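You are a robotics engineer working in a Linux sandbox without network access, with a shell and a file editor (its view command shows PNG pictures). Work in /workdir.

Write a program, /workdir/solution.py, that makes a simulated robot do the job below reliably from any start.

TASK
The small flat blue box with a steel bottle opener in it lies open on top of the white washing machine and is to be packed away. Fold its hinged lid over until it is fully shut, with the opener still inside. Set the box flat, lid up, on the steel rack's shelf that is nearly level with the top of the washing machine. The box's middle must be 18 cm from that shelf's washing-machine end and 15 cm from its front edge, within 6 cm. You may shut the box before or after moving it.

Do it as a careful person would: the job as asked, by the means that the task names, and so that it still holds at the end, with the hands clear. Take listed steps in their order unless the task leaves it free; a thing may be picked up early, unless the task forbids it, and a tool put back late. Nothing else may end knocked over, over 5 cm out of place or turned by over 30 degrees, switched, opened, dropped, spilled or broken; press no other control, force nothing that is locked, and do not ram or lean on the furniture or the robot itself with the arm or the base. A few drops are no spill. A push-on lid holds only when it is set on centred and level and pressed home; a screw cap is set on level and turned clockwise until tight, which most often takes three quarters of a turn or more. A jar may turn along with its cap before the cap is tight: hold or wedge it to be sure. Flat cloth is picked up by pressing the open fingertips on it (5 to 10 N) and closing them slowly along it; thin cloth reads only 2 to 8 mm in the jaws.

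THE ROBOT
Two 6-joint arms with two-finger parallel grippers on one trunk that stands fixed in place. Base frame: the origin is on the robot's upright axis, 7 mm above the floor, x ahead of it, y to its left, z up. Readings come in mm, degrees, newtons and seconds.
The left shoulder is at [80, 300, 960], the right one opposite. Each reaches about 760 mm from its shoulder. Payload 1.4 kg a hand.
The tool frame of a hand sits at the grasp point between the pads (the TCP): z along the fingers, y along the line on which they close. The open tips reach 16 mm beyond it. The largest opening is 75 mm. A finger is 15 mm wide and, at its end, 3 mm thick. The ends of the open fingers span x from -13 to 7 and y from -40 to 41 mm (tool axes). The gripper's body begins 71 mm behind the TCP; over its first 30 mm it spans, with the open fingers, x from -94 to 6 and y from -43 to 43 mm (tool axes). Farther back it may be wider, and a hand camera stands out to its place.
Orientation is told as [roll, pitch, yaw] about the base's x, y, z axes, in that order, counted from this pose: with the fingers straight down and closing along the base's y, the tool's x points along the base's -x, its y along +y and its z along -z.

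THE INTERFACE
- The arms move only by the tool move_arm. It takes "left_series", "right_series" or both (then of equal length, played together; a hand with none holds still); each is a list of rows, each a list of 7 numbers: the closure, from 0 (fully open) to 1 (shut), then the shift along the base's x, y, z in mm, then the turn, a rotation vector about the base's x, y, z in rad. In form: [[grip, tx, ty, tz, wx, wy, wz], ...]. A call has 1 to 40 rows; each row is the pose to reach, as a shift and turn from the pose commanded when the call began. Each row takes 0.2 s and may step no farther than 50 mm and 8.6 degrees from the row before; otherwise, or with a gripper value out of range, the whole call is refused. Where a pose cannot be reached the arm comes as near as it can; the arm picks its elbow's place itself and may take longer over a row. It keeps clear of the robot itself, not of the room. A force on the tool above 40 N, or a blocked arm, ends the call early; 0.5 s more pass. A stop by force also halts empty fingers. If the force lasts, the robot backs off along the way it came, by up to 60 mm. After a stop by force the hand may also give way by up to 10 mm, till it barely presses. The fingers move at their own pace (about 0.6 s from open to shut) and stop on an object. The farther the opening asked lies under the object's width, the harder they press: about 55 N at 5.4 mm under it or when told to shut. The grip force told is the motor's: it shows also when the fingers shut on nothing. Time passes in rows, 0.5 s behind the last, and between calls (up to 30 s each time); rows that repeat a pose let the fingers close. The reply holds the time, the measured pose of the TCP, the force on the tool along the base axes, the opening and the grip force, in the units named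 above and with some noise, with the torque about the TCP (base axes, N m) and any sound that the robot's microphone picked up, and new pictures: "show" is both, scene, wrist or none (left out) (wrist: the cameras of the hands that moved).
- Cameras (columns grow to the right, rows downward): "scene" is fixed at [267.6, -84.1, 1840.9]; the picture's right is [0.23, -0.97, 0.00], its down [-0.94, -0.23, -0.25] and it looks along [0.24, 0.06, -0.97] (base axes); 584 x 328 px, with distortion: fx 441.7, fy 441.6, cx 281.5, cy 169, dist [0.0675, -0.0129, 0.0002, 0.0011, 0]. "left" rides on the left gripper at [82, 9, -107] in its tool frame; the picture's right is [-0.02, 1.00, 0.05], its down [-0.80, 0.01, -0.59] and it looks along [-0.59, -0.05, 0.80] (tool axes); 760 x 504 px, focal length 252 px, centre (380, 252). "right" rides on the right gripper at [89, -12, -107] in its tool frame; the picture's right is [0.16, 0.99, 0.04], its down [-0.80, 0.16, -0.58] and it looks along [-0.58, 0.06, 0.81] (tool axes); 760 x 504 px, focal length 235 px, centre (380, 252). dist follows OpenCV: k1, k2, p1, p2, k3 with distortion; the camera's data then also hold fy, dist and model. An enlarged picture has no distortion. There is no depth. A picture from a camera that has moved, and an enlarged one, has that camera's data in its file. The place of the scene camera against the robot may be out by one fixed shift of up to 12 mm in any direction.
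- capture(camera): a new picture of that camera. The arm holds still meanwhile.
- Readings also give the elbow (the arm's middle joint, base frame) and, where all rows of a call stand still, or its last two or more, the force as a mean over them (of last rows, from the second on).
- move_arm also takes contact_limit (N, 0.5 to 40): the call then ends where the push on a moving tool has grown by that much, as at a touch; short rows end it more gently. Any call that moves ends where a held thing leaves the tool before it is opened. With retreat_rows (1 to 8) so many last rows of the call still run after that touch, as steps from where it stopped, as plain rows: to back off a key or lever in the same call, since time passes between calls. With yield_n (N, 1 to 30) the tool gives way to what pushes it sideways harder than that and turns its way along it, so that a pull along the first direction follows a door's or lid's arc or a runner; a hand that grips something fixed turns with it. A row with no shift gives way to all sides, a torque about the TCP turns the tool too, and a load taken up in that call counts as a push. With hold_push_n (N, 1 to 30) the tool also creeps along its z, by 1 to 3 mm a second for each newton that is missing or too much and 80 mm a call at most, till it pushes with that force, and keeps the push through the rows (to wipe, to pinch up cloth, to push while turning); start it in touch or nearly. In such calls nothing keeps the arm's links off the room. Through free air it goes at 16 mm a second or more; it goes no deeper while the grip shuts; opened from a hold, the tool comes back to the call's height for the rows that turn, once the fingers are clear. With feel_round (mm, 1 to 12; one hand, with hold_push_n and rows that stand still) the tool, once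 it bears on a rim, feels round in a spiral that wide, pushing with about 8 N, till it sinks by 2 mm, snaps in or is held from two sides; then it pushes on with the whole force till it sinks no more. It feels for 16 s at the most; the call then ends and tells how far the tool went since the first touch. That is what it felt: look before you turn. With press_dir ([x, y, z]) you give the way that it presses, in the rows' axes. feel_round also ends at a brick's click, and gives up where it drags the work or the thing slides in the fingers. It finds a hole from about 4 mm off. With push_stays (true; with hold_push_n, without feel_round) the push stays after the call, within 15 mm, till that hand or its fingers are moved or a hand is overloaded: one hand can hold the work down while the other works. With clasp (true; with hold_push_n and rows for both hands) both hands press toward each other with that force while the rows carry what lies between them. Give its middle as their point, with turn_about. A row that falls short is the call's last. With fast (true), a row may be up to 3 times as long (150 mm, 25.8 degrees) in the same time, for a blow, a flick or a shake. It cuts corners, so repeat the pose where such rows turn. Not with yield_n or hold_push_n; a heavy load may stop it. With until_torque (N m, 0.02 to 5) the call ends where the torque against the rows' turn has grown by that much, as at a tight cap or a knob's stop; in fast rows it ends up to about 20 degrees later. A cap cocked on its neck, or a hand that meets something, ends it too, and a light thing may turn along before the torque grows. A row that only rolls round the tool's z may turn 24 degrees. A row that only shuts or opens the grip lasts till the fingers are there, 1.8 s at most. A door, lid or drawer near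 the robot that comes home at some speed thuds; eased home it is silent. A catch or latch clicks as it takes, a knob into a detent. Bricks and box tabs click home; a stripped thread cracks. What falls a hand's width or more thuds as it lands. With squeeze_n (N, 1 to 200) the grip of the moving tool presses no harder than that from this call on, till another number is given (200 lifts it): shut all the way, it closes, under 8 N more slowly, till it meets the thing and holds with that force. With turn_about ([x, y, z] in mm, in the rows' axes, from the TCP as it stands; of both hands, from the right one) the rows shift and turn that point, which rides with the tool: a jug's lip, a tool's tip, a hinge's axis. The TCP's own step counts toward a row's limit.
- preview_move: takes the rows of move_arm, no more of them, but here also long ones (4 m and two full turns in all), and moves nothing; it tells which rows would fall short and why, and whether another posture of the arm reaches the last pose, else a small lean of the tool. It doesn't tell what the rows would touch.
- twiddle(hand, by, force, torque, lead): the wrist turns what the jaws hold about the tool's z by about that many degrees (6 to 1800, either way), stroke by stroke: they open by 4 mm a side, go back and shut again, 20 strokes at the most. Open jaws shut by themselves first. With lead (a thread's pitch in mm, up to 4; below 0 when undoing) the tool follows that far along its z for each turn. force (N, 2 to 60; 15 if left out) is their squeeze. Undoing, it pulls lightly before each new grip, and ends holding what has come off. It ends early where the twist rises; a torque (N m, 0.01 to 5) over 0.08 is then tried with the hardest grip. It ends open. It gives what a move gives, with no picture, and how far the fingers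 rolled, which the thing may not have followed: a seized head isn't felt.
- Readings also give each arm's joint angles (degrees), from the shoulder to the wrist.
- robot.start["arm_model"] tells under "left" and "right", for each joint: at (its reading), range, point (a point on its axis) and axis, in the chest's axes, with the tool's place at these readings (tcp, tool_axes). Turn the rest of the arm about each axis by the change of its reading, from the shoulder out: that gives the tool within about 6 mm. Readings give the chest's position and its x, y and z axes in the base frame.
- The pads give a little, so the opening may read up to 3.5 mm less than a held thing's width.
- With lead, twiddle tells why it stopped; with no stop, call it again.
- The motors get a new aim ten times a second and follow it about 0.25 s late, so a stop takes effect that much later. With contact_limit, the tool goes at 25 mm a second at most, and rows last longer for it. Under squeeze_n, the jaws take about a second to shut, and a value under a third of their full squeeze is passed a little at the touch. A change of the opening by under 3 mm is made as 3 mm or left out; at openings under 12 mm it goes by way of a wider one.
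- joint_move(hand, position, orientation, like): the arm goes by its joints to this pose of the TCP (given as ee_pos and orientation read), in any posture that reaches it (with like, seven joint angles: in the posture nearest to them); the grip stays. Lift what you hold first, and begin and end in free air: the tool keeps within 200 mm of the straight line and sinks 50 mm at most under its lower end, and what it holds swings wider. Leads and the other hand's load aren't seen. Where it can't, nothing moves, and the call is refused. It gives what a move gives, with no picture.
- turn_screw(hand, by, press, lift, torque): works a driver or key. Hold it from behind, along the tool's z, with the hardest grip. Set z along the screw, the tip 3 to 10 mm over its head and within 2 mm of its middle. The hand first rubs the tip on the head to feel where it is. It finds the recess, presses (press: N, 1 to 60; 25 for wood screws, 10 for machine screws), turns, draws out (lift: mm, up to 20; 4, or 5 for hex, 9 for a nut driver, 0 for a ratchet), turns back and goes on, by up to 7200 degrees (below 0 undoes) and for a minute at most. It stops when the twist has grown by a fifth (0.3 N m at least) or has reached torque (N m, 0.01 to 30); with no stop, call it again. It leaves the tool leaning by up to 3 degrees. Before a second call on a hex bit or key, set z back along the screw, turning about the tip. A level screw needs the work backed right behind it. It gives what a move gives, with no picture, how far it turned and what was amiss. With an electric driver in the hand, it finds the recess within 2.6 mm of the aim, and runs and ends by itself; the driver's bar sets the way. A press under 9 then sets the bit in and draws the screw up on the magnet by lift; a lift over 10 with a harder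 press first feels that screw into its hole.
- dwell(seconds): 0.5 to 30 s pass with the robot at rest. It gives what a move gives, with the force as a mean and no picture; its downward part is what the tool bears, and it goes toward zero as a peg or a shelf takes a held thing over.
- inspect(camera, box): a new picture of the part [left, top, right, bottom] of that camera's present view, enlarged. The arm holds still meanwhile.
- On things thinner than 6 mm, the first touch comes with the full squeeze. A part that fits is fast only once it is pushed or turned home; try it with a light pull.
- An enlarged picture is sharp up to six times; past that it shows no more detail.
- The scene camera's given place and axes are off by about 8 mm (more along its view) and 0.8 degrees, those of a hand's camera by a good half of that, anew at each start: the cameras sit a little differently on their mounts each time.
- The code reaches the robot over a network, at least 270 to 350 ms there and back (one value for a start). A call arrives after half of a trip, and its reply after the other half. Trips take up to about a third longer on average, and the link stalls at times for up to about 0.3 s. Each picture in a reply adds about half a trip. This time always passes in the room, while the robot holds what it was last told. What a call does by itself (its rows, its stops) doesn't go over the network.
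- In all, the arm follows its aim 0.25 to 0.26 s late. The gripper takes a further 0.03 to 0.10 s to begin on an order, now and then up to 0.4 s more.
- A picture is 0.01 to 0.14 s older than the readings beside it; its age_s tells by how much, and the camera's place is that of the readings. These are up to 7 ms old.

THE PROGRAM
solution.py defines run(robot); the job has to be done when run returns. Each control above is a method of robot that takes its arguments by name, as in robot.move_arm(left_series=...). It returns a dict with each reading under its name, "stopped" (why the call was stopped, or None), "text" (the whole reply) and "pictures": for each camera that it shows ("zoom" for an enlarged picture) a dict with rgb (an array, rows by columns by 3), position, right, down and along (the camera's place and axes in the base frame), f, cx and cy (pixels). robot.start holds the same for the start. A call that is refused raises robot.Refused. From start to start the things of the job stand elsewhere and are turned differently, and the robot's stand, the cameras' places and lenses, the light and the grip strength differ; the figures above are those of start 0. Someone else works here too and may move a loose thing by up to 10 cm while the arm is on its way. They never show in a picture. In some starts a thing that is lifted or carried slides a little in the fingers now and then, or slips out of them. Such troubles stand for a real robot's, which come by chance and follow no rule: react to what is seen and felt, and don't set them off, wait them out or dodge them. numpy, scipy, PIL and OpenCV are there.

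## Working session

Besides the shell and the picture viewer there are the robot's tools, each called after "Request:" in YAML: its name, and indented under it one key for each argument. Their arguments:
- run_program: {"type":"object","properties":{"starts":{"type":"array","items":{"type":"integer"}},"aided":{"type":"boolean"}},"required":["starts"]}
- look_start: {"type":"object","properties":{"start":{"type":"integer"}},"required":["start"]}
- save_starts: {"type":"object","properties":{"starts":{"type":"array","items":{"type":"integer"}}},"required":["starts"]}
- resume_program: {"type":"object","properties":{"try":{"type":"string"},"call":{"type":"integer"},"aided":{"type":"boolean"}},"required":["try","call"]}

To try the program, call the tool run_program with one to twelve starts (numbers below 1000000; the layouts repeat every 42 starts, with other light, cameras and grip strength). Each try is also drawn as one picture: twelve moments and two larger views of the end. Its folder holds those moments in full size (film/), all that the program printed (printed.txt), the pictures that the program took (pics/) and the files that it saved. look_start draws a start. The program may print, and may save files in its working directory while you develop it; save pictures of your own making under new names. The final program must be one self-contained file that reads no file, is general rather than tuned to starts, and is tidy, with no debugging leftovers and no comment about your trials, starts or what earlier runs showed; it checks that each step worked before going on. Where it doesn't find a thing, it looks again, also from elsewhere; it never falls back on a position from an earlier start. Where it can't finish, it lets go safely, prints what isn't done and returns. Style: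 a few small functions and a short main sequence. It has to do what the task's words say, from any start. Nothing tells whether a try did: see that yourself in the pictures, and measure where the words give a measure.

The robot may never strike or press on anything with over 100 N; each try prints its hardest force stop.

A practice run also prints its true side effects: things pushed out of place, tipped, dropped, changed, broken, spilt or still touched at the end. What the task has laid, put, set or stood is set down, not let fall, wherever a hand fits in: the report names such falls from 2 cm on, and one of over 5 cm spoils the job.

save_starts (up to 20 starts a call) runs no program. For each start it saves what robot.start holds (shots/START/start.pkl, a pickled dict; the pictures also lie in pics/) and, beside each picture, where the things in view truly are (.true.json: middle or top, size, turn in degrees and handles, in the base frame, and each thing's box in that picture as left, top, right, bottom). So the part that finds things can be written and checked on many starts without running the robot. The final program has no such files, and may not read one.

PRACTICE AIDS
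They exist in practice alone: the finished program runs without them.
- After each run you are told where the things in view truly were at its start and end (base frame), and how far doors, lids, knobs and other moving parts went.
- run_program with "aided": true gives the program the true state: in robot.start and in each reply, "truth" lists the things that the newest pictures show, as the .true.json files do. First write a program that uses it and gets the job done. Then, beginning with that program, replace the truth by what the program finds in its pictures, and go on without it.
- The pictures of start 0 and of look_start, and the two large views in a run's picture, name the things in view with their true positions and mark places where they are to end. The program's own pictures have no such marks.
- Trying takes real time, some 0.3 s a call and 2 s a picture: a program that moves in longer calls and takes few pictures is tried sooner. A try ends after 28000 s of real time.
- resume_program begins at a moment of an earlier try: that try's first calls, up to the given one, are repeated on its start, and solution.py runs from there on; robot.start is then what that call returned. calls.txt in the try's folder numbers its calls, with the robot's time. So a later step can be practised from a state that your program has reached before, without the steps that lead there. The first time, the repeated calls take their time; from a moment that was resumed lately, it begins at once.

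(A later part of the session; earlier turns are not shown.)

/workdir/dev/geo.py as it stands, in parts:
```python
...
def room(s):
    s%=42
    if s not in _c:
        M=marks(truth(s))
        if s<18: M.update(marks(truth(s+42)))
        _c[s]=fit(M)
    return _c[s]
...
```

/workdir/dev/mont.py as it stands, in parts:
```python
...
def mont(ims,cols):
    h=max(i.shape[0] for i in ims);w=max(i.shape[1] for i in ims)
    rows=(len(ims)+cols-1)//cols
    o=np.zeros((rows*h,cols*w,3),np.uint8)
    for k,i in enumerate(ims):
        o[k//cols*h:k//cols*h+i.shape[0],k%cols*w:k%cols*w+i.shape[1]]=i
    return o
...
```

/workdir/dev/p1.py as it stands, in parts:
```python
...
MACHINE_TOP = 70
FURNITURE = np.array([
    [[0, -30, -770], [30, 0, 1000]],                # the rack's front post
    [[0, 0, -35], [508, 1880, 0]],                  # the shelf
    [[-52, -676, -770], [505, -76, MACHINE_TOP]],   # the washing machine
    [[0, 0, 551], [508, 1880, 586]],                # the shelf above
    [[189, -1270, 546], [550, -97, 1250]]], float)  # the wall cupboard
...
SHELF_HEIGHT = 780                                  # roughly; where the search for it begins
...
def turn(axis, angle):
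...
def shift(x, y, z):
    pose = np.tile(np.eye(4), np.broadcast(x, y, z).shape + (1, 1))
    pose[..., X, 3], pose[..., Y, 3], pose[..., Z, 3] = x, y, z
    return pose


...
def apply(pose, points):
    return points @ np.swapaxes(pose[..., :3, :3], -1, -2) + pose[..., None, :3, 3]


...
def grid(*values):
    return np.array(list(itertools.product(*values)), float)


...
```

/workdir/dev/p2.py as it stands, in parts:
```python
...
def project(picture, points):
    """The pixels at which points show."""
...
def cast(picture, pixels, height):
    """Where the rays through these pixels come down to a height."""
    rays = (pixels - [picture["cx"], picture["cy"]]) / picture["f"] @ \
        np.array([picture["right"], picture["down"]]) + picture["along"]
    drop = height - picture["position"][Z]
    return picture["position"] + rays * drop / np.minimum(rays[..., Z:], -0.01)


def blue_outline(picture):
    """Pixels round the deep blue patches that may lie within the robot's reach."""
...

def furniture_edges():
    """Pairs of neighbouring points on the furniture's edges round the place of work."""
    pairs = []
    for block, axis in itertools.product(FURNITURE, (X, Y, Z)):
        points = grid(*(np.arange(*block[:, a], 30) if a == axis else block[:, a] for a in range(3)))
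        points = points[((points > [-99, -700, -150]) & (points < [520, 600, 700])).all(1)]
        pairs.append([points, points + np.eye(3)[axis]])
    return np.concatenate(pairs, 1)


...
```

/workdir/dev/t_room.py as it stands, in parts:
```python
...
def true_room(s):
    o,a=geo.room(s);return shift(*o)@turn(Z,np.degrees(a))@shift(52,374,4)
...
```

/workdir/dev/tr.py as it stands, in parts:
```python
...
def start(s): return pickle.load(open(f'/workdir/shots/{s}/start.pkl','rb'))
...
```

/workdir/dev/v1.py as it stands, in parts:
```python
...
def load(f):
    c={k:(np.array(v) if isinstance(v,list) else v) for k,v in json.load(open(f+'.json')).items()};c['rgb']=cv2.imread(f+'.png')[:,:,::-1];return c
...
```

```bash
cd /workdir && cat dev/k2.py && cat dev/v2.py && cat dev/t_room.py && cat dev/geo.py && cat dev/tr.py && cat dev/show.py dev/mont.py
```

```text
import numpy as np
SIGN={'left':1,'right':-1}
TCP=np.array([44.,0,166.3])
def turn(axis,angle):
    a=np.radians(angle);c,s=np.cos(a),np.sin(a);i,j=(axis+1)%3,(axis+2)%3
    T=np.zeros(np.shape(a)+(4,4));T[...,axis,axis]=T[...,3,3]=1
    T[...,i,i]=T[...,j,j]=c;T[...,j,i]=s;T[...,i,j]=-s
    return T
def shift(x,y,z):
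    v=np.stack(np.broadcast_arrays(x,y,z),-1);T=np.tile(np.eye(4),v.shape[:-1]+(1,1));T[...,:3,3]=v
    return T
def links(side,q):
    q=np.moveaxis(q,-1,0)
    upper=shift(60,300*SIGN[side],960)@turn(2,q[0])@shift(20,0,0)@turn(1,q[1])
    fore=upper@shift(0,0,264)@turn(1,q[2])
    wrist=fore@shift(-60,0,245)@turn(1,q[3])
    return upper,fore,wrist,wrist@shift(0,0,74)@turn(0,q[4])@turn(2,q[5])@shift(*TCP)
def joints(side,r):
    m=-SIGN[side];return np.array([m*r[0],r[1],r[3],r[4],m*(r[5]-90),m*r[6]])
def line(a,b,n): return np.linspace(a,b,n).tolist()
BALLS=[line([0,0,0,48],[0,0,264,48],6),
 [[-50,0,25,48]]+line([-60,0,70,36],[-60,0,210,33],5),
 [[0,18,0,36],[0,-18,0,36],[-35,0,35,34],[-66,0,74,38]],
 line([-44,0,-175,36],[-44,0,-125,36],2)+[[x,y,-85,24] for x in(-76,-44,-12) for y in(-30,30)]+[[88,0,-110,26],[50,0,-112,14],[20,0,-114,14]]]
def ik(side,T):
    w=T[...,:3,3]-T[...,:3,:3]@TCP-[60,300*SIGN[side],960]
    yaw=np.arctan2(w[...,1],w[...,0]);R=turn(2,-np.degrees(yaw))@T
    pitch=np.arctan2(R[...,0,2],R[...,2,2])
    r=np.hypot(w[...,0],w[...,1])-20-74*np.sin(pitch);h=w[...,2]-74*np.cos(pitch)
    with np.errstate(invalid='ignore'): e=np.arccos((r*r+h*h-264**2-252.24**2)/(2*264*252.24))
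    a2=np.arctan2(r,h)-np.arctan2(252.24*np.sin(e),264+252.24*np.cos(e));a3=e+np.arctan2(60,245)
    q=np.degrees(np.stack([yaw,a2,a3,pitch-a2-a3,-np.arcsin(R[...,1,2].clip(-1,1)),np.arctan2(R[...,1,0],R[...,1,1])],-1))
    return (q+180)%360-180
def jac(side,q):
    T=links(side,q)[3];D=links(side,q+np.eye(6)*.01)[3];e=np.radians(.01)
    W=D[:,:3,:3]@T[:3,:3].T
    return np.c_[(D[:,:3,3]-T[:3,3])/1000,W[:,2,1],W[:,0,2],W[:,1,0]].T/e
def mk(p,R):
    T=np.eye(4);T[:3,:3]=R;T[:3,3]=p;return T
from geo import *
from k2 import turn,shift
from mont import mont
from scipy.optimize import least_squares
from scipy.ndimage import map_coordinates
import itertools
D=dict(mx0=0,mx1=555,my0=-298,my1=300,sx0=55,sx1=555,sy=375,lip=35,uz=585,px0=55,px1=85,py0=345,cx=245,cz=540,cy=300)
def blocks(d):
    d=dict(zip(D,d));g=lambda *k:[d[a] if isinstance(a,str) else a for a in k]
    return np.array([[g('mx0','my0',-760),g('mx1','my1',74)],[g('sx0','sy',4-d['lip']),g('sx1',1300,4)],[g('sx0','sy',d['uz']-d['lip']),g('sx1',1300,'uz')],[g('px0','py0',-760),g('px1','sy',1000)],[g('cx',-900,'cz'),g(600,'cy',1250)]],float)
def edges(B,N=30):
    P=[];A=[]
    for lo,hi in B:
        for ax in range(3):
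            for c in itertools.product((0,1),repeat=2):
                t=np.zeros((N,3));t[:,ax]=np.linspace(.04,.96,N);t[:,[(ax+1)%3,(ax+2)%3]]=c
                P.append(lo+t*(hi-lo));A.append(np.tile(np.eye(3)[ax]*(hi[ax]-lo[ax]>100),(N,1)))
    return np.concatenate(P),np.concatenate(A)
def visible(B,P,eye):
    d=(eye-P)[:,None];a=(B[:,0]+1.5-P[:,None])/d;b=(B[:,1]-1.5-P[:,None])/d
    return ~(np.minimum(a,b).max(-1).clip(0)<np.maximum(a,b).min(-1).clip(None,1)).any(1)
S=[start(s)['pictures']['scene'] for s in range(60)]
G=[cv2.GaussianBlur(np.log(c['rgb'].astype(np.float32).mean(2)+15),(0,0),.7) for c in S]
def pose(s,x):
    o,a=room(s);return shift(*(o+x[:3]))@turn(2,np.degrees(a))@shift(55,375,4)@turn(2,x[5])@turn(0,x[3])@turn(1,x[4])@shift(-55,-375,-4)
ap=lambda T,P:P@T[:3,:3].T+T[:3,3]
d=np.array(list(D.values()),float);X=np.zeros((60,6))
for it,k in enumerate((14,12,10,8,6,5,4,3,3,3)):
    M=[];P,A=edges(blocks(d))
    for s,c in enumerate(S):
        T=pose(s,X[s]);u=proj(c,ap(T,P));t=proj(c,ap(T,P+A))-u;n=np.c_[t[:,1],-t[:,0]]/(np.hypot(*t.T)[:,None]+1e-9)
        ok=visible(blocks(d),P,ap(np.linalg.inv(T),c['position']))&A.any(1)&(u>3).all(1)&(u<[580,324]).all(1)&(P[:,2]>-300)&(P[:,2]<800)&(P[:,1]<1290)
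        i=np.where(ok)[0];o=np.arange(-k,k+.1,.5);q=u[i,None]+o[:,None]*n[i,None];tt=n[i,None,::-1]*[1,-1]
        v=np.mean([map_coordinates(G[s],[(q+j*tt)[...,1],(q+j*tt)[...,0]],order=1,mode='nearest') for j in(-4,-2,0,2,4)],0)
        g=abs(np.gradient(v,axis=1))*2;j=(np.sqrt(g)*np.exp(-(o/k)**2/2)).argmax(1);w=g[np.arange(len(i)),j]>.02
        i=i[w];m=q[w,j[w]];n=n[i];M.append((i,m,n))
        X[s]=least_squares(lambda x:np.r_[((proj(c,ap(pose(s,x),P[i]))-m)*n).sum(1),x*[.05,.05,.1,2,2,2]],X[s],loss='cauchy',f_scale=k/4).x
    def res(dd):
        P=edges(blocks(dd))[0];return np.concatenate([((proj(c,ap(pose(s,X[s]),P[i]))-m)*n).sum(1) for s,(c,(i,m,n)) in enumerate(zip(S,M))])
    X-=np.median(X,0)
    d=least_squares(res,d,loss='cauchy',f_scale=k/4).x
print(dict(zip(D,d.round(0).tolist())),np.median(abs(res(d))),X.std(0).round(1),abs(X).max(0).round(1))
ims=[];P,A=edges(blocks(d))
for s in (0,2,3,12,16,19,36,44,9):
    c=S[s];T=pose(s,X[s]);im=np.ascontiguousarray(c['rgb'][:,:,::-1])
    for u in proj(c,ap(T,P))[visible(blocks(d),P,ap(np.linalg.inv(T),c['position']))&A.any(1)]: cv2.circle(im,(int(round(u[0])),int(round(u[1]))),1,(0,255,0),-1)
    ims.append(im)
cv2.imwrite('m1.png',mont(ims,3));np.save('X.npy',X)
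import os;os.environ['OMP_NUM_THREADS']=os.environ['OPENBLAS_NUM_THREADS']='1'
exec(open('p1.py').read()+open('p2.py').read())
import geo,time,sys
from multiprocessing import Pool
np.set_printoptions(suppress=True,linewidth=200)
def true_room(s):
    o,a=geo.room(s);return shift(*o)@turn(Z,np.degrees(a))@shift(52,374,4)
def one(s):
    t=time.time();pic=geo.start(s)['pictures']['scene'];room,fix,sc=find_room(pic)
    return s,place_of(inv(true_room(s))@room).round(1),place_of(inv(true_room(s))@inv(fix)@room).round(1),sc,round(time.time()-t,1)
if __name__=='__main__':
    R=Pool(2).map(one,range(60))
    for r in R:
        if norm(r[1][:2])>25 or r[3][0]>-35 or abs(r[1][3])>1.5: print(*r)
    for k in (1,2): E=np.array([r[k] for r in R]);print(np.median(E,0),E.std(0).round(1),np.median(abs(E),0))
    print(np.mean([r[-1] for r in R]),np.median([r[3][0] for r in R]))
import numpy as np,cv2
from tr import *
def rz(a): return np.array([[np.cos(a),-np.sin(a),0],[np.sin(a),np.cos(a),0],[0,0,1]])
KEYS=[('washing machine program dial','pivot'),('washing machine soap drawer','centre'),('washing machine power button','centre'),('washing machine start button','centre'),('blue hot box upper catch','pivot'),('hire rack lower shelf','top'),('washing machine door','centre'),('tumble dryer water tank','centre')]
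REF={}
def marks(T): return {n:np.array(T[n][k]) for n,k in KEYS if n in T}
def fit(M):
    ns=[n for n in M if n in REF];A=np.array([REF[n] for n in ns]);B=np.array([M[n] for n in ns])
    a=A-A.mean(0);b=B-B.mean(0)
    y=np.arctan2((a[:,0]*b[:,1]-a[:,1]*b[:,0]).sum(),(a[:,:2]*b[:,:2]).sum())
    return B.mean(0)-rz(y)@A.mean(0),y
def _init():
    acc={}
    for s in range(60):
        T=truth(s);d=T['washing machine program dial'];a=np.arctan2(d['axis'][1],d['axis'][0])
        for n,p in marks(T).items(): acc.setdefault(n,[]).append(rz(-a)@(p-d['pivot']))
    for n in acc: REF[n]=np.mean(acc[n],0)
_init()
_c={}
def room(s):
    s%=42
    if s not in _c:
        M=marks(truth(s))
        if s<18: M.update(marks(truth(s+42)))
        _c[s]=fit(M)
    return _c[s]
def proj(c,P):
    d=P-c['position'];z=d@c['along'];x=d@c['right']/z;y=d@c['down']/z
    if c.get('dist') is not None:
        k1,k2,p1,p2,k3=c['dist'];r=np.minimum(x*x+y*y,2);g=1+k1*r+k2*r*r
        x,y=x*g+2*p1*x*y+p2*(r+2*x*x),y*g+p1*(r+2*y*y)+2*p2*x*y
    u=np.stack([c['cx']+c['f']*x,c['cy']+c.get('fy',c['f'])*y],-1);u[z<10]=-1e4
    return u
if __name__=='__main__':
    print({k:v.round(1) for k,v in REF.items()})
    from mont import mont
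    S=[start(s) for s in range(60)]
    G=[]
    for d in S:
        g=cv2.cvtColor(d['pictures']['scene']['rgb'],cv2.COLOR_RGB2GRAY).astype(np.float32);G.append(g/np.percentile(g,90)*220)
    def plane(P):
        st=[]
        for s in range(60):
            o,a=room(s);u=proj(S[s]['pictures']['scene'],P@rz(a).T+o).astype(np.float32)
            st.append(cv2.remap(G[s],u[...,0],u[...,1],1,borderValue=float('nan')))
        return np.nan_to_num(np.nanmedian(st,0)).clip(0,255).astype(np.uint8)
    X,Y=np.meshgrid(np.arange(800,-200,-2.),np.arange(900,-500,-2.),indexing='ij')
    ims=[]
    for z in (74,4,480,540):
        im=cv2.cvtColor(plane(np.stack([X,Y,X*0+z],-1)),cv2.COLOR_GRAY2BGR)
        for x in range(-100,800,100): cv2.putText(im,str(x),(0,(800-x)//2),0,.4,(0,255,255));im[(800-x)//2,::6]=(0,255,255)
        for y in range(-400,900,100): cv2.putText(im,str(y),((900-y)//2,10),0,.4,(0,255,255));im[::6,(900-y)//2]=(0,255,255)
        ims.append(im)
    cv2.imwrite('m1.png',mont(ims,2))
import json,sys,pickle,glob,numpy as np
def truth(s):
    T={}
    for c in ['scene','left','right']:
        for t in json.load(open(f'/workdir/shots/{s}/pics/000_{c}.true.json'))['things']: T[t['name']]=t
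    return T
def start(s): return pickle.load(open(f'/workdir/shots/{s}/start.pkl','rb'))
if __name__=='__main__':
  names=set()
  for s in sorted(int(p.split('/')[1]) for p in glob.glob('shots/*')):
    T=truth(s);names|=set(T)
    b=T['lunch box'];l=T['lunch box lid']
    d=start(s)
    dl=T.get('washing machine program dial',{})
    if not dl: print(s,'no dial',b['centre'],b['yaw']);continue
    a=np.arctan2(dl['axis'][1],dl['axis'][0]);R=np.array([[np.cos(a),np.sin(a),0],[-np.sin(a),np.cos(a),0],[0,0,1]])
    f=lambda p:(R@(np.array(p)-dl['pivot'])).round().astype(int).tolist()
    print(s,np.int_(b['centre']),int(b['size'][0]),int(b['yaw']),'lid',int(l['now']),'room',round(np.degrees(a)),'box',f(b['centre']),round((b['yaw']-np.degrees(a)+180)%360-180),'rob',f([0,0,0]),'ee',int(d['left_ee_pos'][0]),int(d['right_ee_pos'][0]),'gl',f(T['glasses case']['centre'])[:2] if 'glasses case' in T else '')
  print(names)
  print([t for t in truth(9).values() if 'centre' not in t])
import cv2,glob,sys
from mont import mont
run=sys.argv[1];cols=int(sys.argv[2]);w=int(sys.argv[3]);ims=[]
for pat in sys.argv[4:]:
    for f in sorted(glob.glob(f'/workdir/runs/{run}/{pat}' if '/' in pat else f'/workdir/runs/{run}/pics/{pat}*.png')):
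        im=cv2.imread(f);im=cv2.resize(im,(w,int(im.shape[0]*w/im.shape[1])),interpolation=cv2.INTER_AREA)
        cv2.putText(im,f.split('/')[3][4:]+' '+f.split('/')[-1][:-4],(3,14),0,.5,(0,255,255));ims.append(im)
cv2.imwrite('/workdir/dev/m1.png',mont(ims,cols))
import sys,pickle,numpy as np,cv2
def mont(ims,cols):
    h=max(i.shape[0] for i in ims);w=max(i.shape[1] for i in ims)
    rows=(len(ims)+cols-1)//cols
    o=np.zeros((rows*h,cols*w,3),np.uint8)
    for k,i in enumerate(ims):
        o[k//cols*h:k//cols*h+i.shape[0],k%cols*w:k%cols*w+i.shape[1]]=i
    return o
if __name__=='__main__':
    cam=sys.argv[1];a,b=int(sys.argv[2]),int(sys.argv[3])
    ims=[]
    for s in range(a,b):
        d=pickle.load(open(f'shots/{s}/start.pkl','rb'))
        im=np.ascontiguousarray(np.array(d['pictures'][cam]['rgb'])[:,:,::-1])
        cv2.putText(im,str(s),(5,20),0,0.7,(0,255,255),2)
        ims.append(im)
    cv2.imwrite(sys.argv[4],mont(ims,3))
```

```bash
cd /workdir && python dev/mont.py scene 0 12 dev/m1.png && python dev/mont.py scene 36 48 dev/m2.png
```

```text
(no output)
```

View /workdir/dev/m1.png

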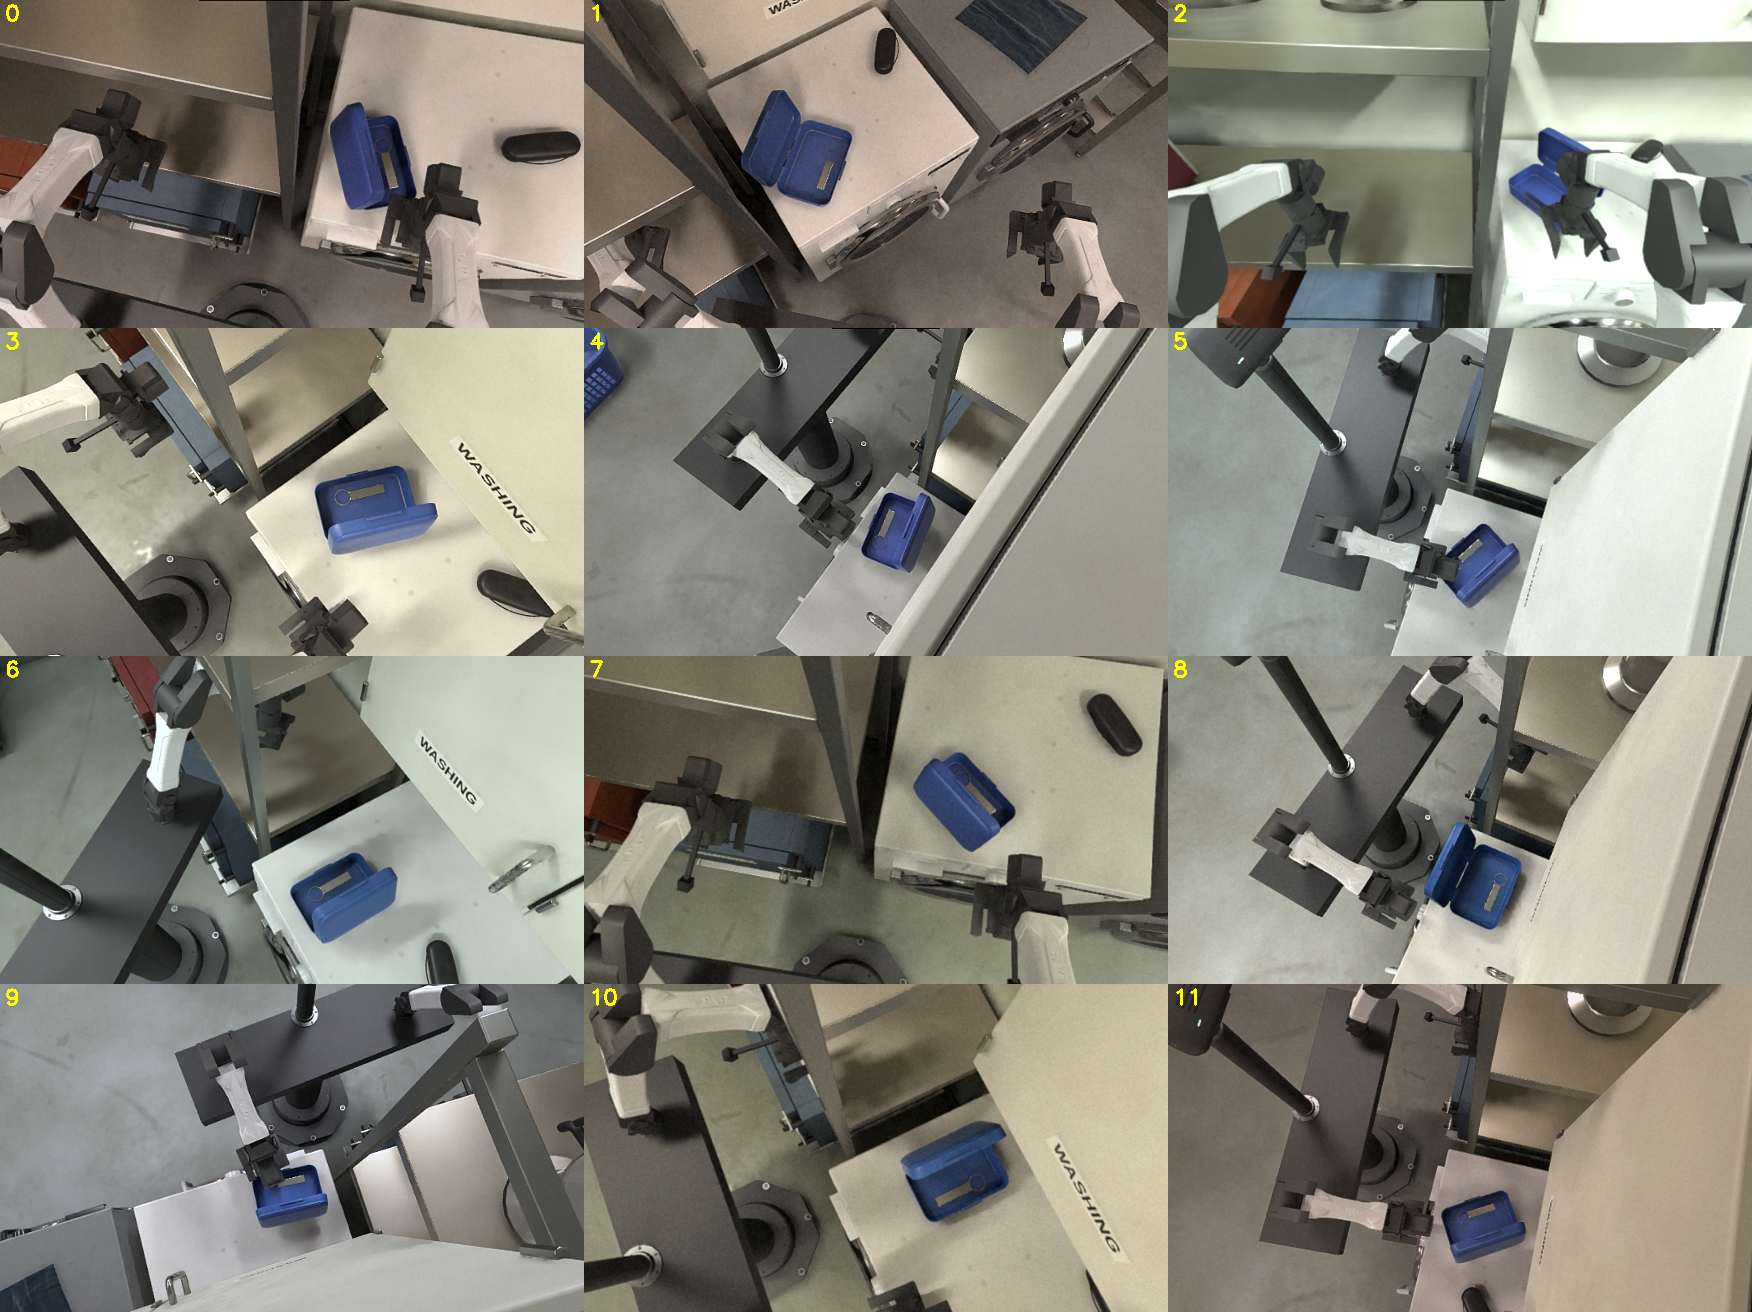

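View /workdir/dev/m2.png

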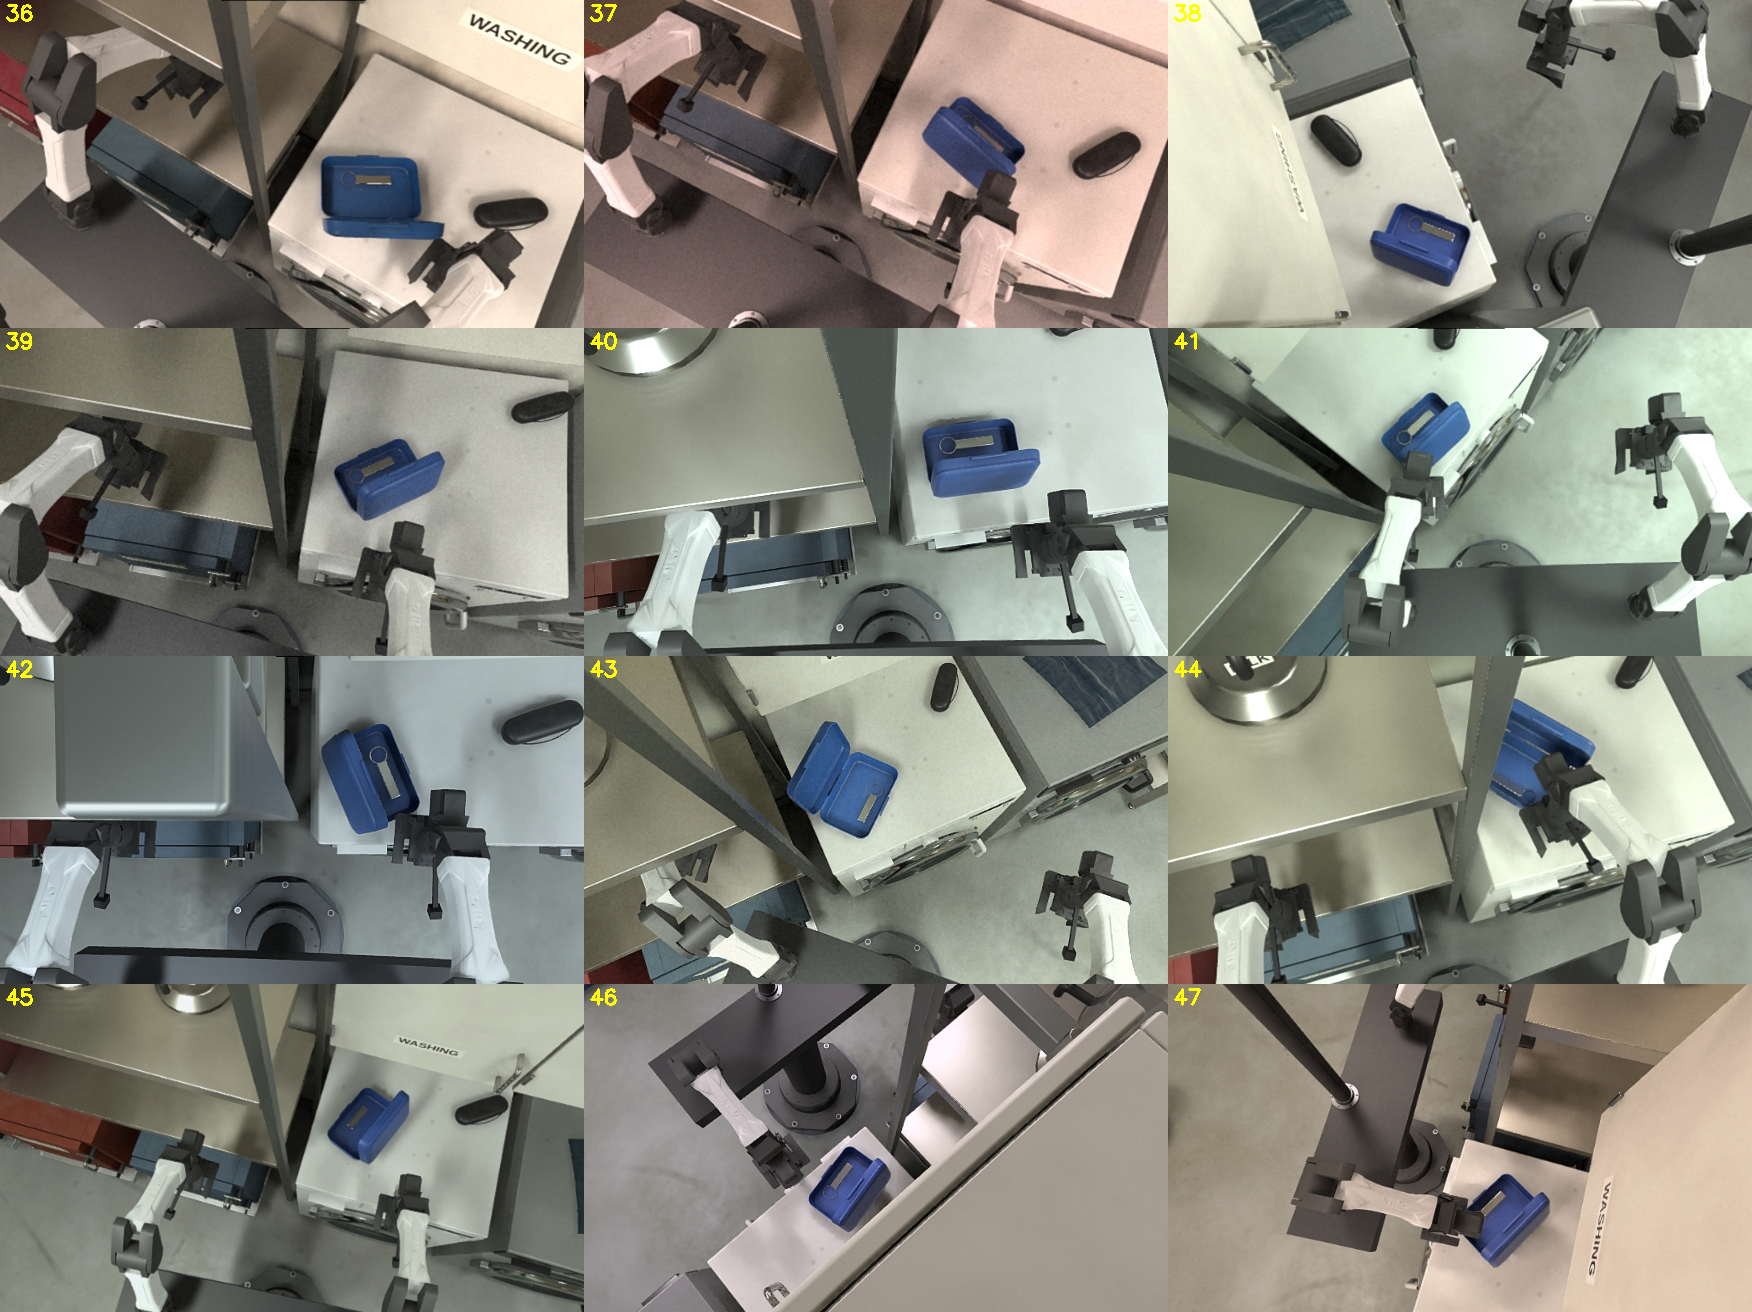

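```bash
cd /workdir/dev && cat > t_hand.py <<'E'
exec(open('t_room.py').read().split("if __name__")[0])
from mont import mont
ims=[]
e=furniture_edges()[0]
for s in map(int,sys.argv[1:]):
    for c in ('left','right'):
        p=geo.start(s)['pictures'][c];im=np.ascontiguousarray(p['rgb'][:,:,::-1])
        P=apply(true_room(s),e);P=P[(P-p['position'])@p['along']>20]
        for u in project(p,P).clip(-99,999): cv2.circle(im,(int(u[0]),int(u[1])),2,(0,255,0),-1)
        cv2.putText(im,f'{s} {c}',(5,25),0,1,(0,255,255),2)
        ims.append(cv2.resize(im,None,fx=.6,fy=.6,interpolation=cv2.INTER_AREA))
cv2.imwrite('m1.png',mont(ims,4))
E
python t_hand.py 0 1 3 8 38 46 47 14
```

```text
(no output)
```

View /workdir/dev/m1.png

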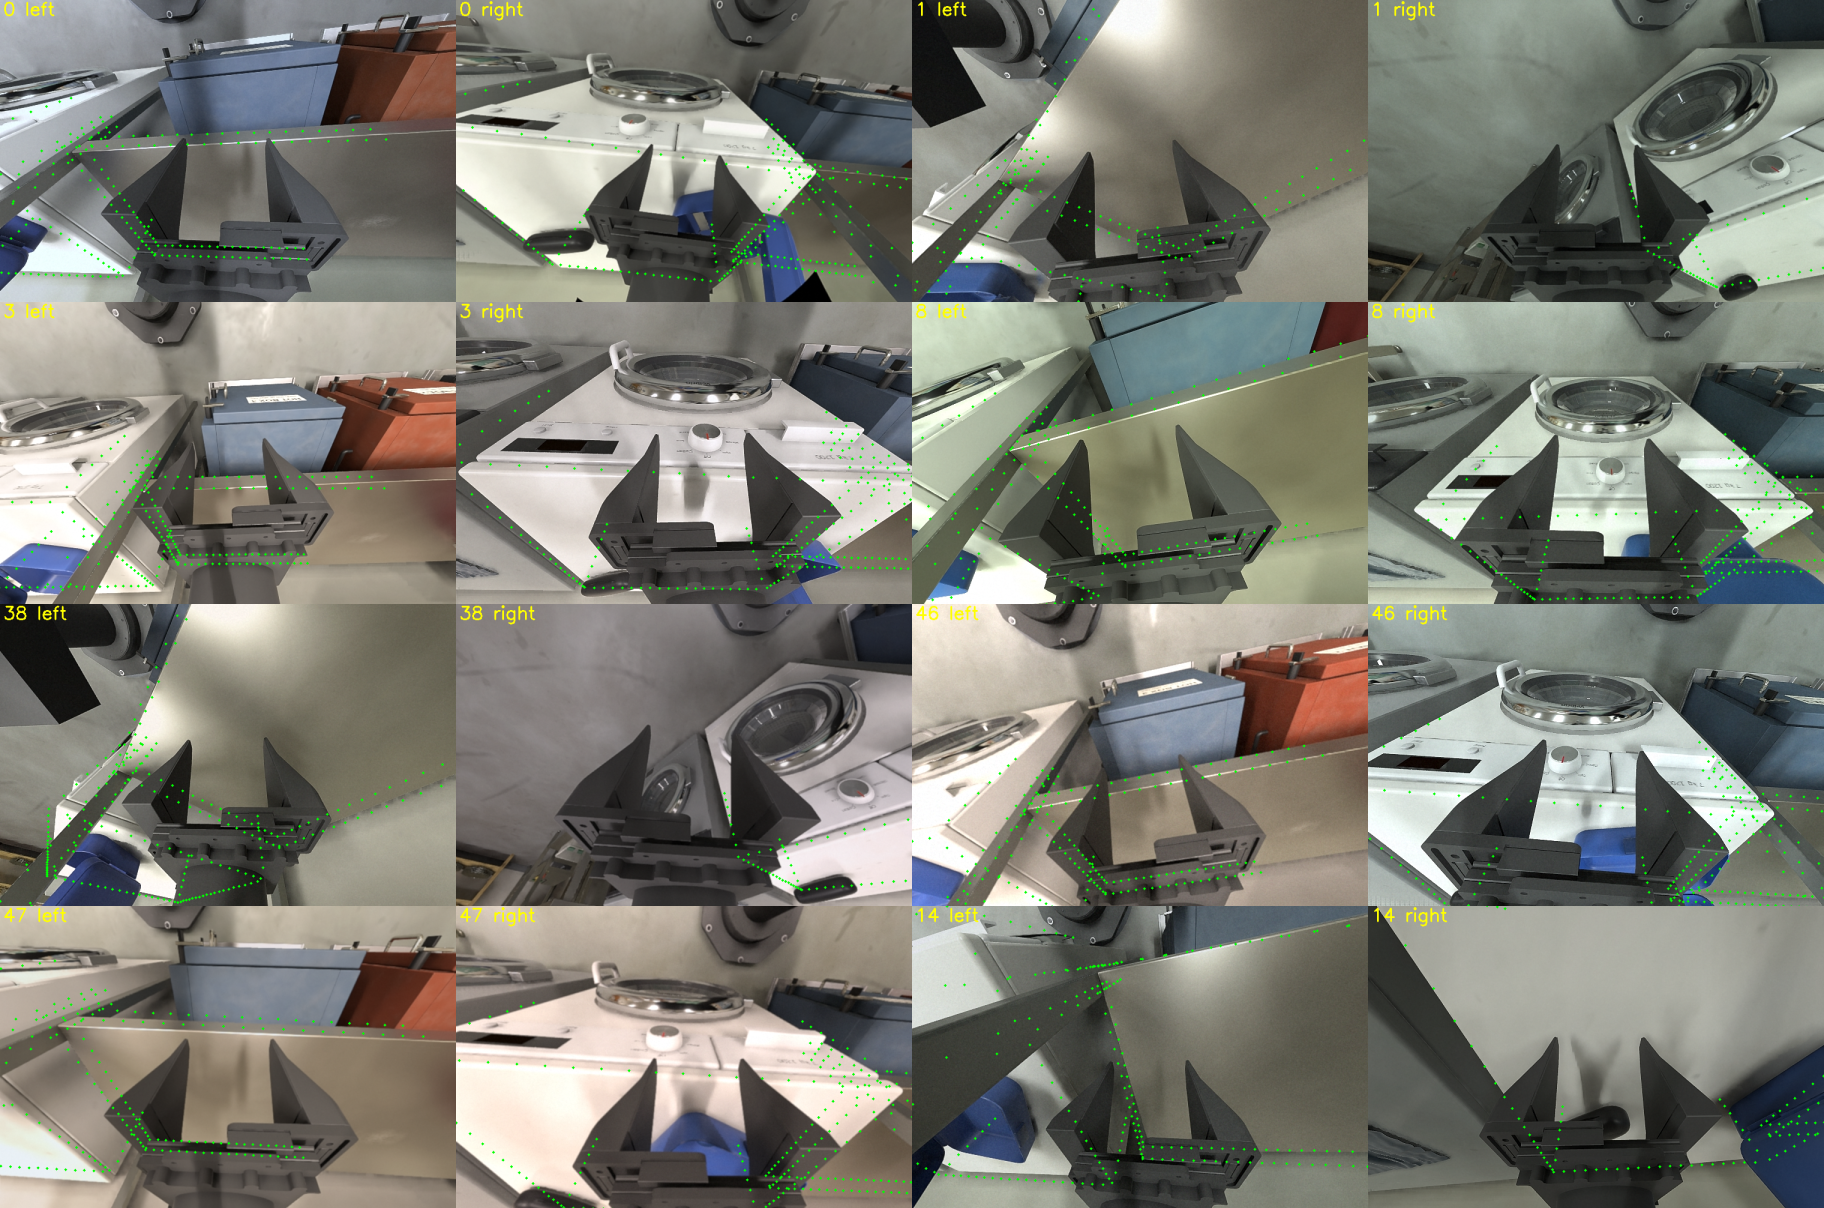

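```bash
cd /workdir/dev && python - <<'E'
s=open('p2.py').read()
s=s[:s.index('def furniture_edges')]
s+='''def furniture_edges(eye):
    """Pairs of neighbouring points on the furniture's edges that show from this place in the room."""
    pairs = []
    for block, axis in itertools.product(FURNITURE, (X, Y, Z)):
        points = grid(*(np.arange(*block[:, a], 20) if a == axis else block[:, a] for a in range(3)))
        points = points[((points > [-99, -700, -150]) & (points < [520, 600, 700])).all(1)]
        pairs.append([points, points + np.eye(3)[axis]])
    pairs = np.concatenate(pairs, 1)
    ends = (FURNITURE + [[2], [-2]] - pairs[0, :, None, None]) / (eye - pairs[0, :, None, None])
    hidden = ends.min(2).max(-1).clip(0) < ends.max(2).min(-1).clip(None, 1)
    return pairs[:, ~hidden.any(1)]


def edge_maps(picture, blur):
    """How clearly each pixel lies on an edge, for each of twelve directions of the edge."""
    grey = cv2.GaussianBlur(np.log(np.float32(picture["rgb"]).mean(-1) + 15), (0, 0), 0.8)
    down, right = np.gradient(grey)
    off = np.arctan2(down, right) - np.radians(np.arange(0, 181, 15))[:, None, None]
    maps = np.tanh(np.sqrt(np.hypot(down, right) / 0.08)) * (np.sin(off) ** 16 - 0.2)
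    return np.array([cv2.GaussianBlur(m, (0, 0), blur) for m in maps])


def edge_score(picture, maps, edges, rooms):
    here, there = (project(picture, apply(rooms, points)) for points in edges)
    right, down = np.moveaxis(there - here, -1, 0)
    direction = np.degrees(np.arctan2(down, right)) % 180 / 15
    return map_coordinates(maps, [direction, here[..., 1], here[..., 0]], order=1).sum(-1)
'''
open('p2.py','w').write(s)
E
cat > t_room2.py <<'E'
exec(open('t_room.py').read().split("def one")[0])
XX=np.load('X.npy')
def seen_room(s):
    x=XX[s];o,a=geo.room(s);return shift(*(o+x[:3]))@turn(2,np.degrees(a))@shift(55,375,4)@turn(2,x[5])@turn(0,x[3])@turn(1,x[4])@shift(-55,-375,-4)@shift(52,374,4)
# mean evidence by edge
from collections import defaultdict
acc=defaultdict(list)
for s in range(60):
    pic=geo.start(s)['pictures']['scene'];room=seen_room(s);e=furniture_edges(apply(inv(room),pic['position'][None])[0]);m=edge_maps(pic,.7)
    here,there=(project(pic,apply(room,p)) for p in e);r,d=(there-here).T
    v=map_coordinates(m,[np.degrees(np.arctan2(d,r))%180/15,here[:,1],here[:,0]],order=1,cval=np.nan)
    t=defaultdict(list)
    for p,q,w in zip(e[0],e[1],v):
        ax=np.argmax(q-p);k=p.copy();k[ax]=9999
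        if w==w:t[tuple(k.astype(int).tolist())].append(w)
    for k in t:
        if len(t[k])>3: acc[k].append((np.mean(t[k]),len(t[k])))
for k in sorted(acc): a=np.array(acc[k]);print(k,len(a),np.percentile(a[:,0],[10,50,90]).round(2),a[:,1].mean().round())
E
python t_room2.py
```

```text
(-52, -676, 9999) 26 [0.06 0.51 0.58] 10.0
(-52, -76, 9999) 37 [0.07 0.4  0.57] 10.0
(-52, 9999, 70) 60 [0.11 0.24 0.36] 26.0
(0, -30, 9999) 60 [0.22 0.32 0.43] 41.0
(0, 0, 9999) 43 [0.15 0.3  0.39] 45.0
(0, 9999, -35) 40 [0.04 0.14 0.22] 28.0
(0, 9999, 0) 45 [0.16 0.23 0.38] 25.0
(0, 9999, 551) 38 [-0.    0.06  0.36] 13.0
(0, 9999, 586) 36 [0.   0.09 0.47] 13.0
(30, -30, 9999) 52 [0.23 0.35 0.46] 41.0
(30, 0, 9999) 27 [0.16 0.31 0.41] 38.0
(189, -97, 9999) 38 [-0.01  0.28  0.51] 8.0
(189, 9999, 546) 54 [0.08 0.32 0.51] 16.0
(505, -76, 9999) 9 [0.35 0.4  0.48] 9.0
(505, 9999, 70) 22 [0.31 0.54 0.6 ] 21.0
(508, 9999, 0) 24 [0.18 0.32 0.5 ] 8.0
(508, 9999, 586) 1 [0.27 0.27 0.27] 5.0
(9999, -676, 70) 36 [0.13 0.47 0.56] 19.0
(9999, -97, 546) 7 [0.03 0.19 0.36] 10.0
(9999, -76, 70) 60 [0.18 0.43 0.6 ] 21.0
(9999, 0, -35) 52 [0.1  0.38 0.59] 18.0
(9999, 0, 0) 56 [0.35 0.53 0.65] 17.0
(9999, 0, 551) 40 [0.01 0.19 0.35] 11.0
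(9999, 0, 586) 44 [0.18 0.35 0.48] 12.0
```

```bash
cd /workdir/dev && sed -i 's/apply(inv(row), picture\["position"\]).mean(0)/apply(inv(row.mean(0)), picture["position"])/' p2.py && time python t_room.py
```

```text
4 [ 121.9 -201.5    8.7   20.1] [  98.2 -203.   -18.1   19.7] [66, 72, 49, 45, 57, 72, 60, 69, 32, 55] 96 4.3
8 [-488.3  -74.6   -7.4   56.5] [-492.7  -85.8  -24.1   57.2] [62, 81, 82, 60, 90, 83, 85, 62, 77, 68] 80 4.2
9 [-346.8  -72.2   -7.4   71.3] [-371.   -67.3  -25.9   71.3] [30, 30, 26, 24, 25, 28, 29, 31, 24, 24] 87 3.4
11 [  7.  -30.1  17.2  -0. ] [ -2.3  -0.9 -14.    0.3] [93, 93, 64, 93, 90, 70, 64, 92, 57, 94] 96 5.0
28 [  1.8 -14.8   8.9   2.3] [-1.2 -1.3 12.   1.8] [90, 86, 52, 73, 46, 72, 75, 52, 45, 75] 84 4.8
29 [  83.2 -159.6    3.5   16. ] [  67.5 -168.1  -22.3   15.7] [34, 31, 33, 87, 32, 36, 30, 37, 29, 31] 94 3.3
38 [ 75.9 -43.8  -2.6  -5.3] [ 92.5 -66.4 -10.1  -5.9] [51, 30, 59, 56, 48, 56, 71, 47, 43, 47] 69 4.3
40 [-4.7 -0.5  9.5  9. ] [ 5.8 -1.8  1.7  8.4] [78, 96, 101, 98, 73, 96, 96, 60, 101, 45] 97 6.1
42 [145.7 -28.2   6.2  -0.2] [124.9   0.1  -9.2  -0.1] [54, 53, 58, 53, 42, 0, 46, 51, 53, 35] 160 4.2
46 [-197.3 -296.6    7.9   74. ] [-175.2 -294.8   -8.3   73.9] [37, 35, 36, 26, 35, 12, 28, 33, 17, 11] 84 3.3
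47 [-463.8  -75.9   -0.9   61.1] [-468.9  -75.7  -23.9   61.2] [91, 92, 68, 92, 102, 43, 101, 68, 73, 84] 101 4.8
50 [-11.5  16.8  -6.   10.5] [-5.8 35.4 -4.9  9.9] [79, 81, 40, 78, 40, 41, 19, 39, 21, 41] 57 4.2
51 [  18.7 -315.3   -4.5   81.1] [  47.1 -354.7  -17.9   81.6] [48, 42, 25, 27, 20, 56, 32, 26, 24, 23] 95 3.7
[ 1.5  -0.75  2.05  0.1 ] [104.   64.6   8.6  19.3] [5.7  6.65 6.1  0.6 ]
[ 1.   0.1  1.7 -0.1] [104.4  69.4  13.6  19.4] [2.   1.95 8.6  0.3 ]
5.430000000000001 [ 31.   72.9 110.5]
real	2m59.224s
user	5m16.789s
sys	0m2.275s
```

```bash
cd /workdir/dev && cat > t_white.py <<'E'
exec(open('t_room.py').read().split("def one")[0])
from mont import mont
def whiteness(picture,spot):
    grey=np.log(np.float32(picture["rgb"]).mean(-1) + 15)
    u=project(picture,spot+grid(range(-180,181,20),range(-180,181,20),[-60]))
    ref=np.percentile(map_coordinates(grey,u.T[::-1],order=1),75)
    return np.clip(1.3+(grey-ref)/0.3,0,1)
ims=[]
for s in map(int,sys.argv[1:]):
    picture=geo.start(s)['pictures']['scene']
    spot = cast(picture, blue_outline(picture).mean(0), SHELF_HEIGHT + MACHINE_TOP + 60)
    im=cv2.cvtColor(np.uint8(whiteness(picture,spot)*255),cv2.COLOR_GRAY2BGR)
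    room=seen_room(s)
    for u in project(picture,apply(room,furniture_edges(apply(inv(room),picture['position']))[0])).clip(-99,999): cv2.circle(im,(int(u[0]),int(u[1])),1,(0,200,0),-1)
    cv2.putText(im,str(s),(5,25),0,1,(0,0,255),2)
    ims.append(cv2.resize(im,None,fx=.75,fy=.75,interpolation=cv2.INTER_AREA))
cv2.imwrite('m1.png',mont(ims,4))
E
python t_white.py 2 4 8 9 29 38 40 41 42 46 47 50 51 24 28 11
```

```text
(no output)
```

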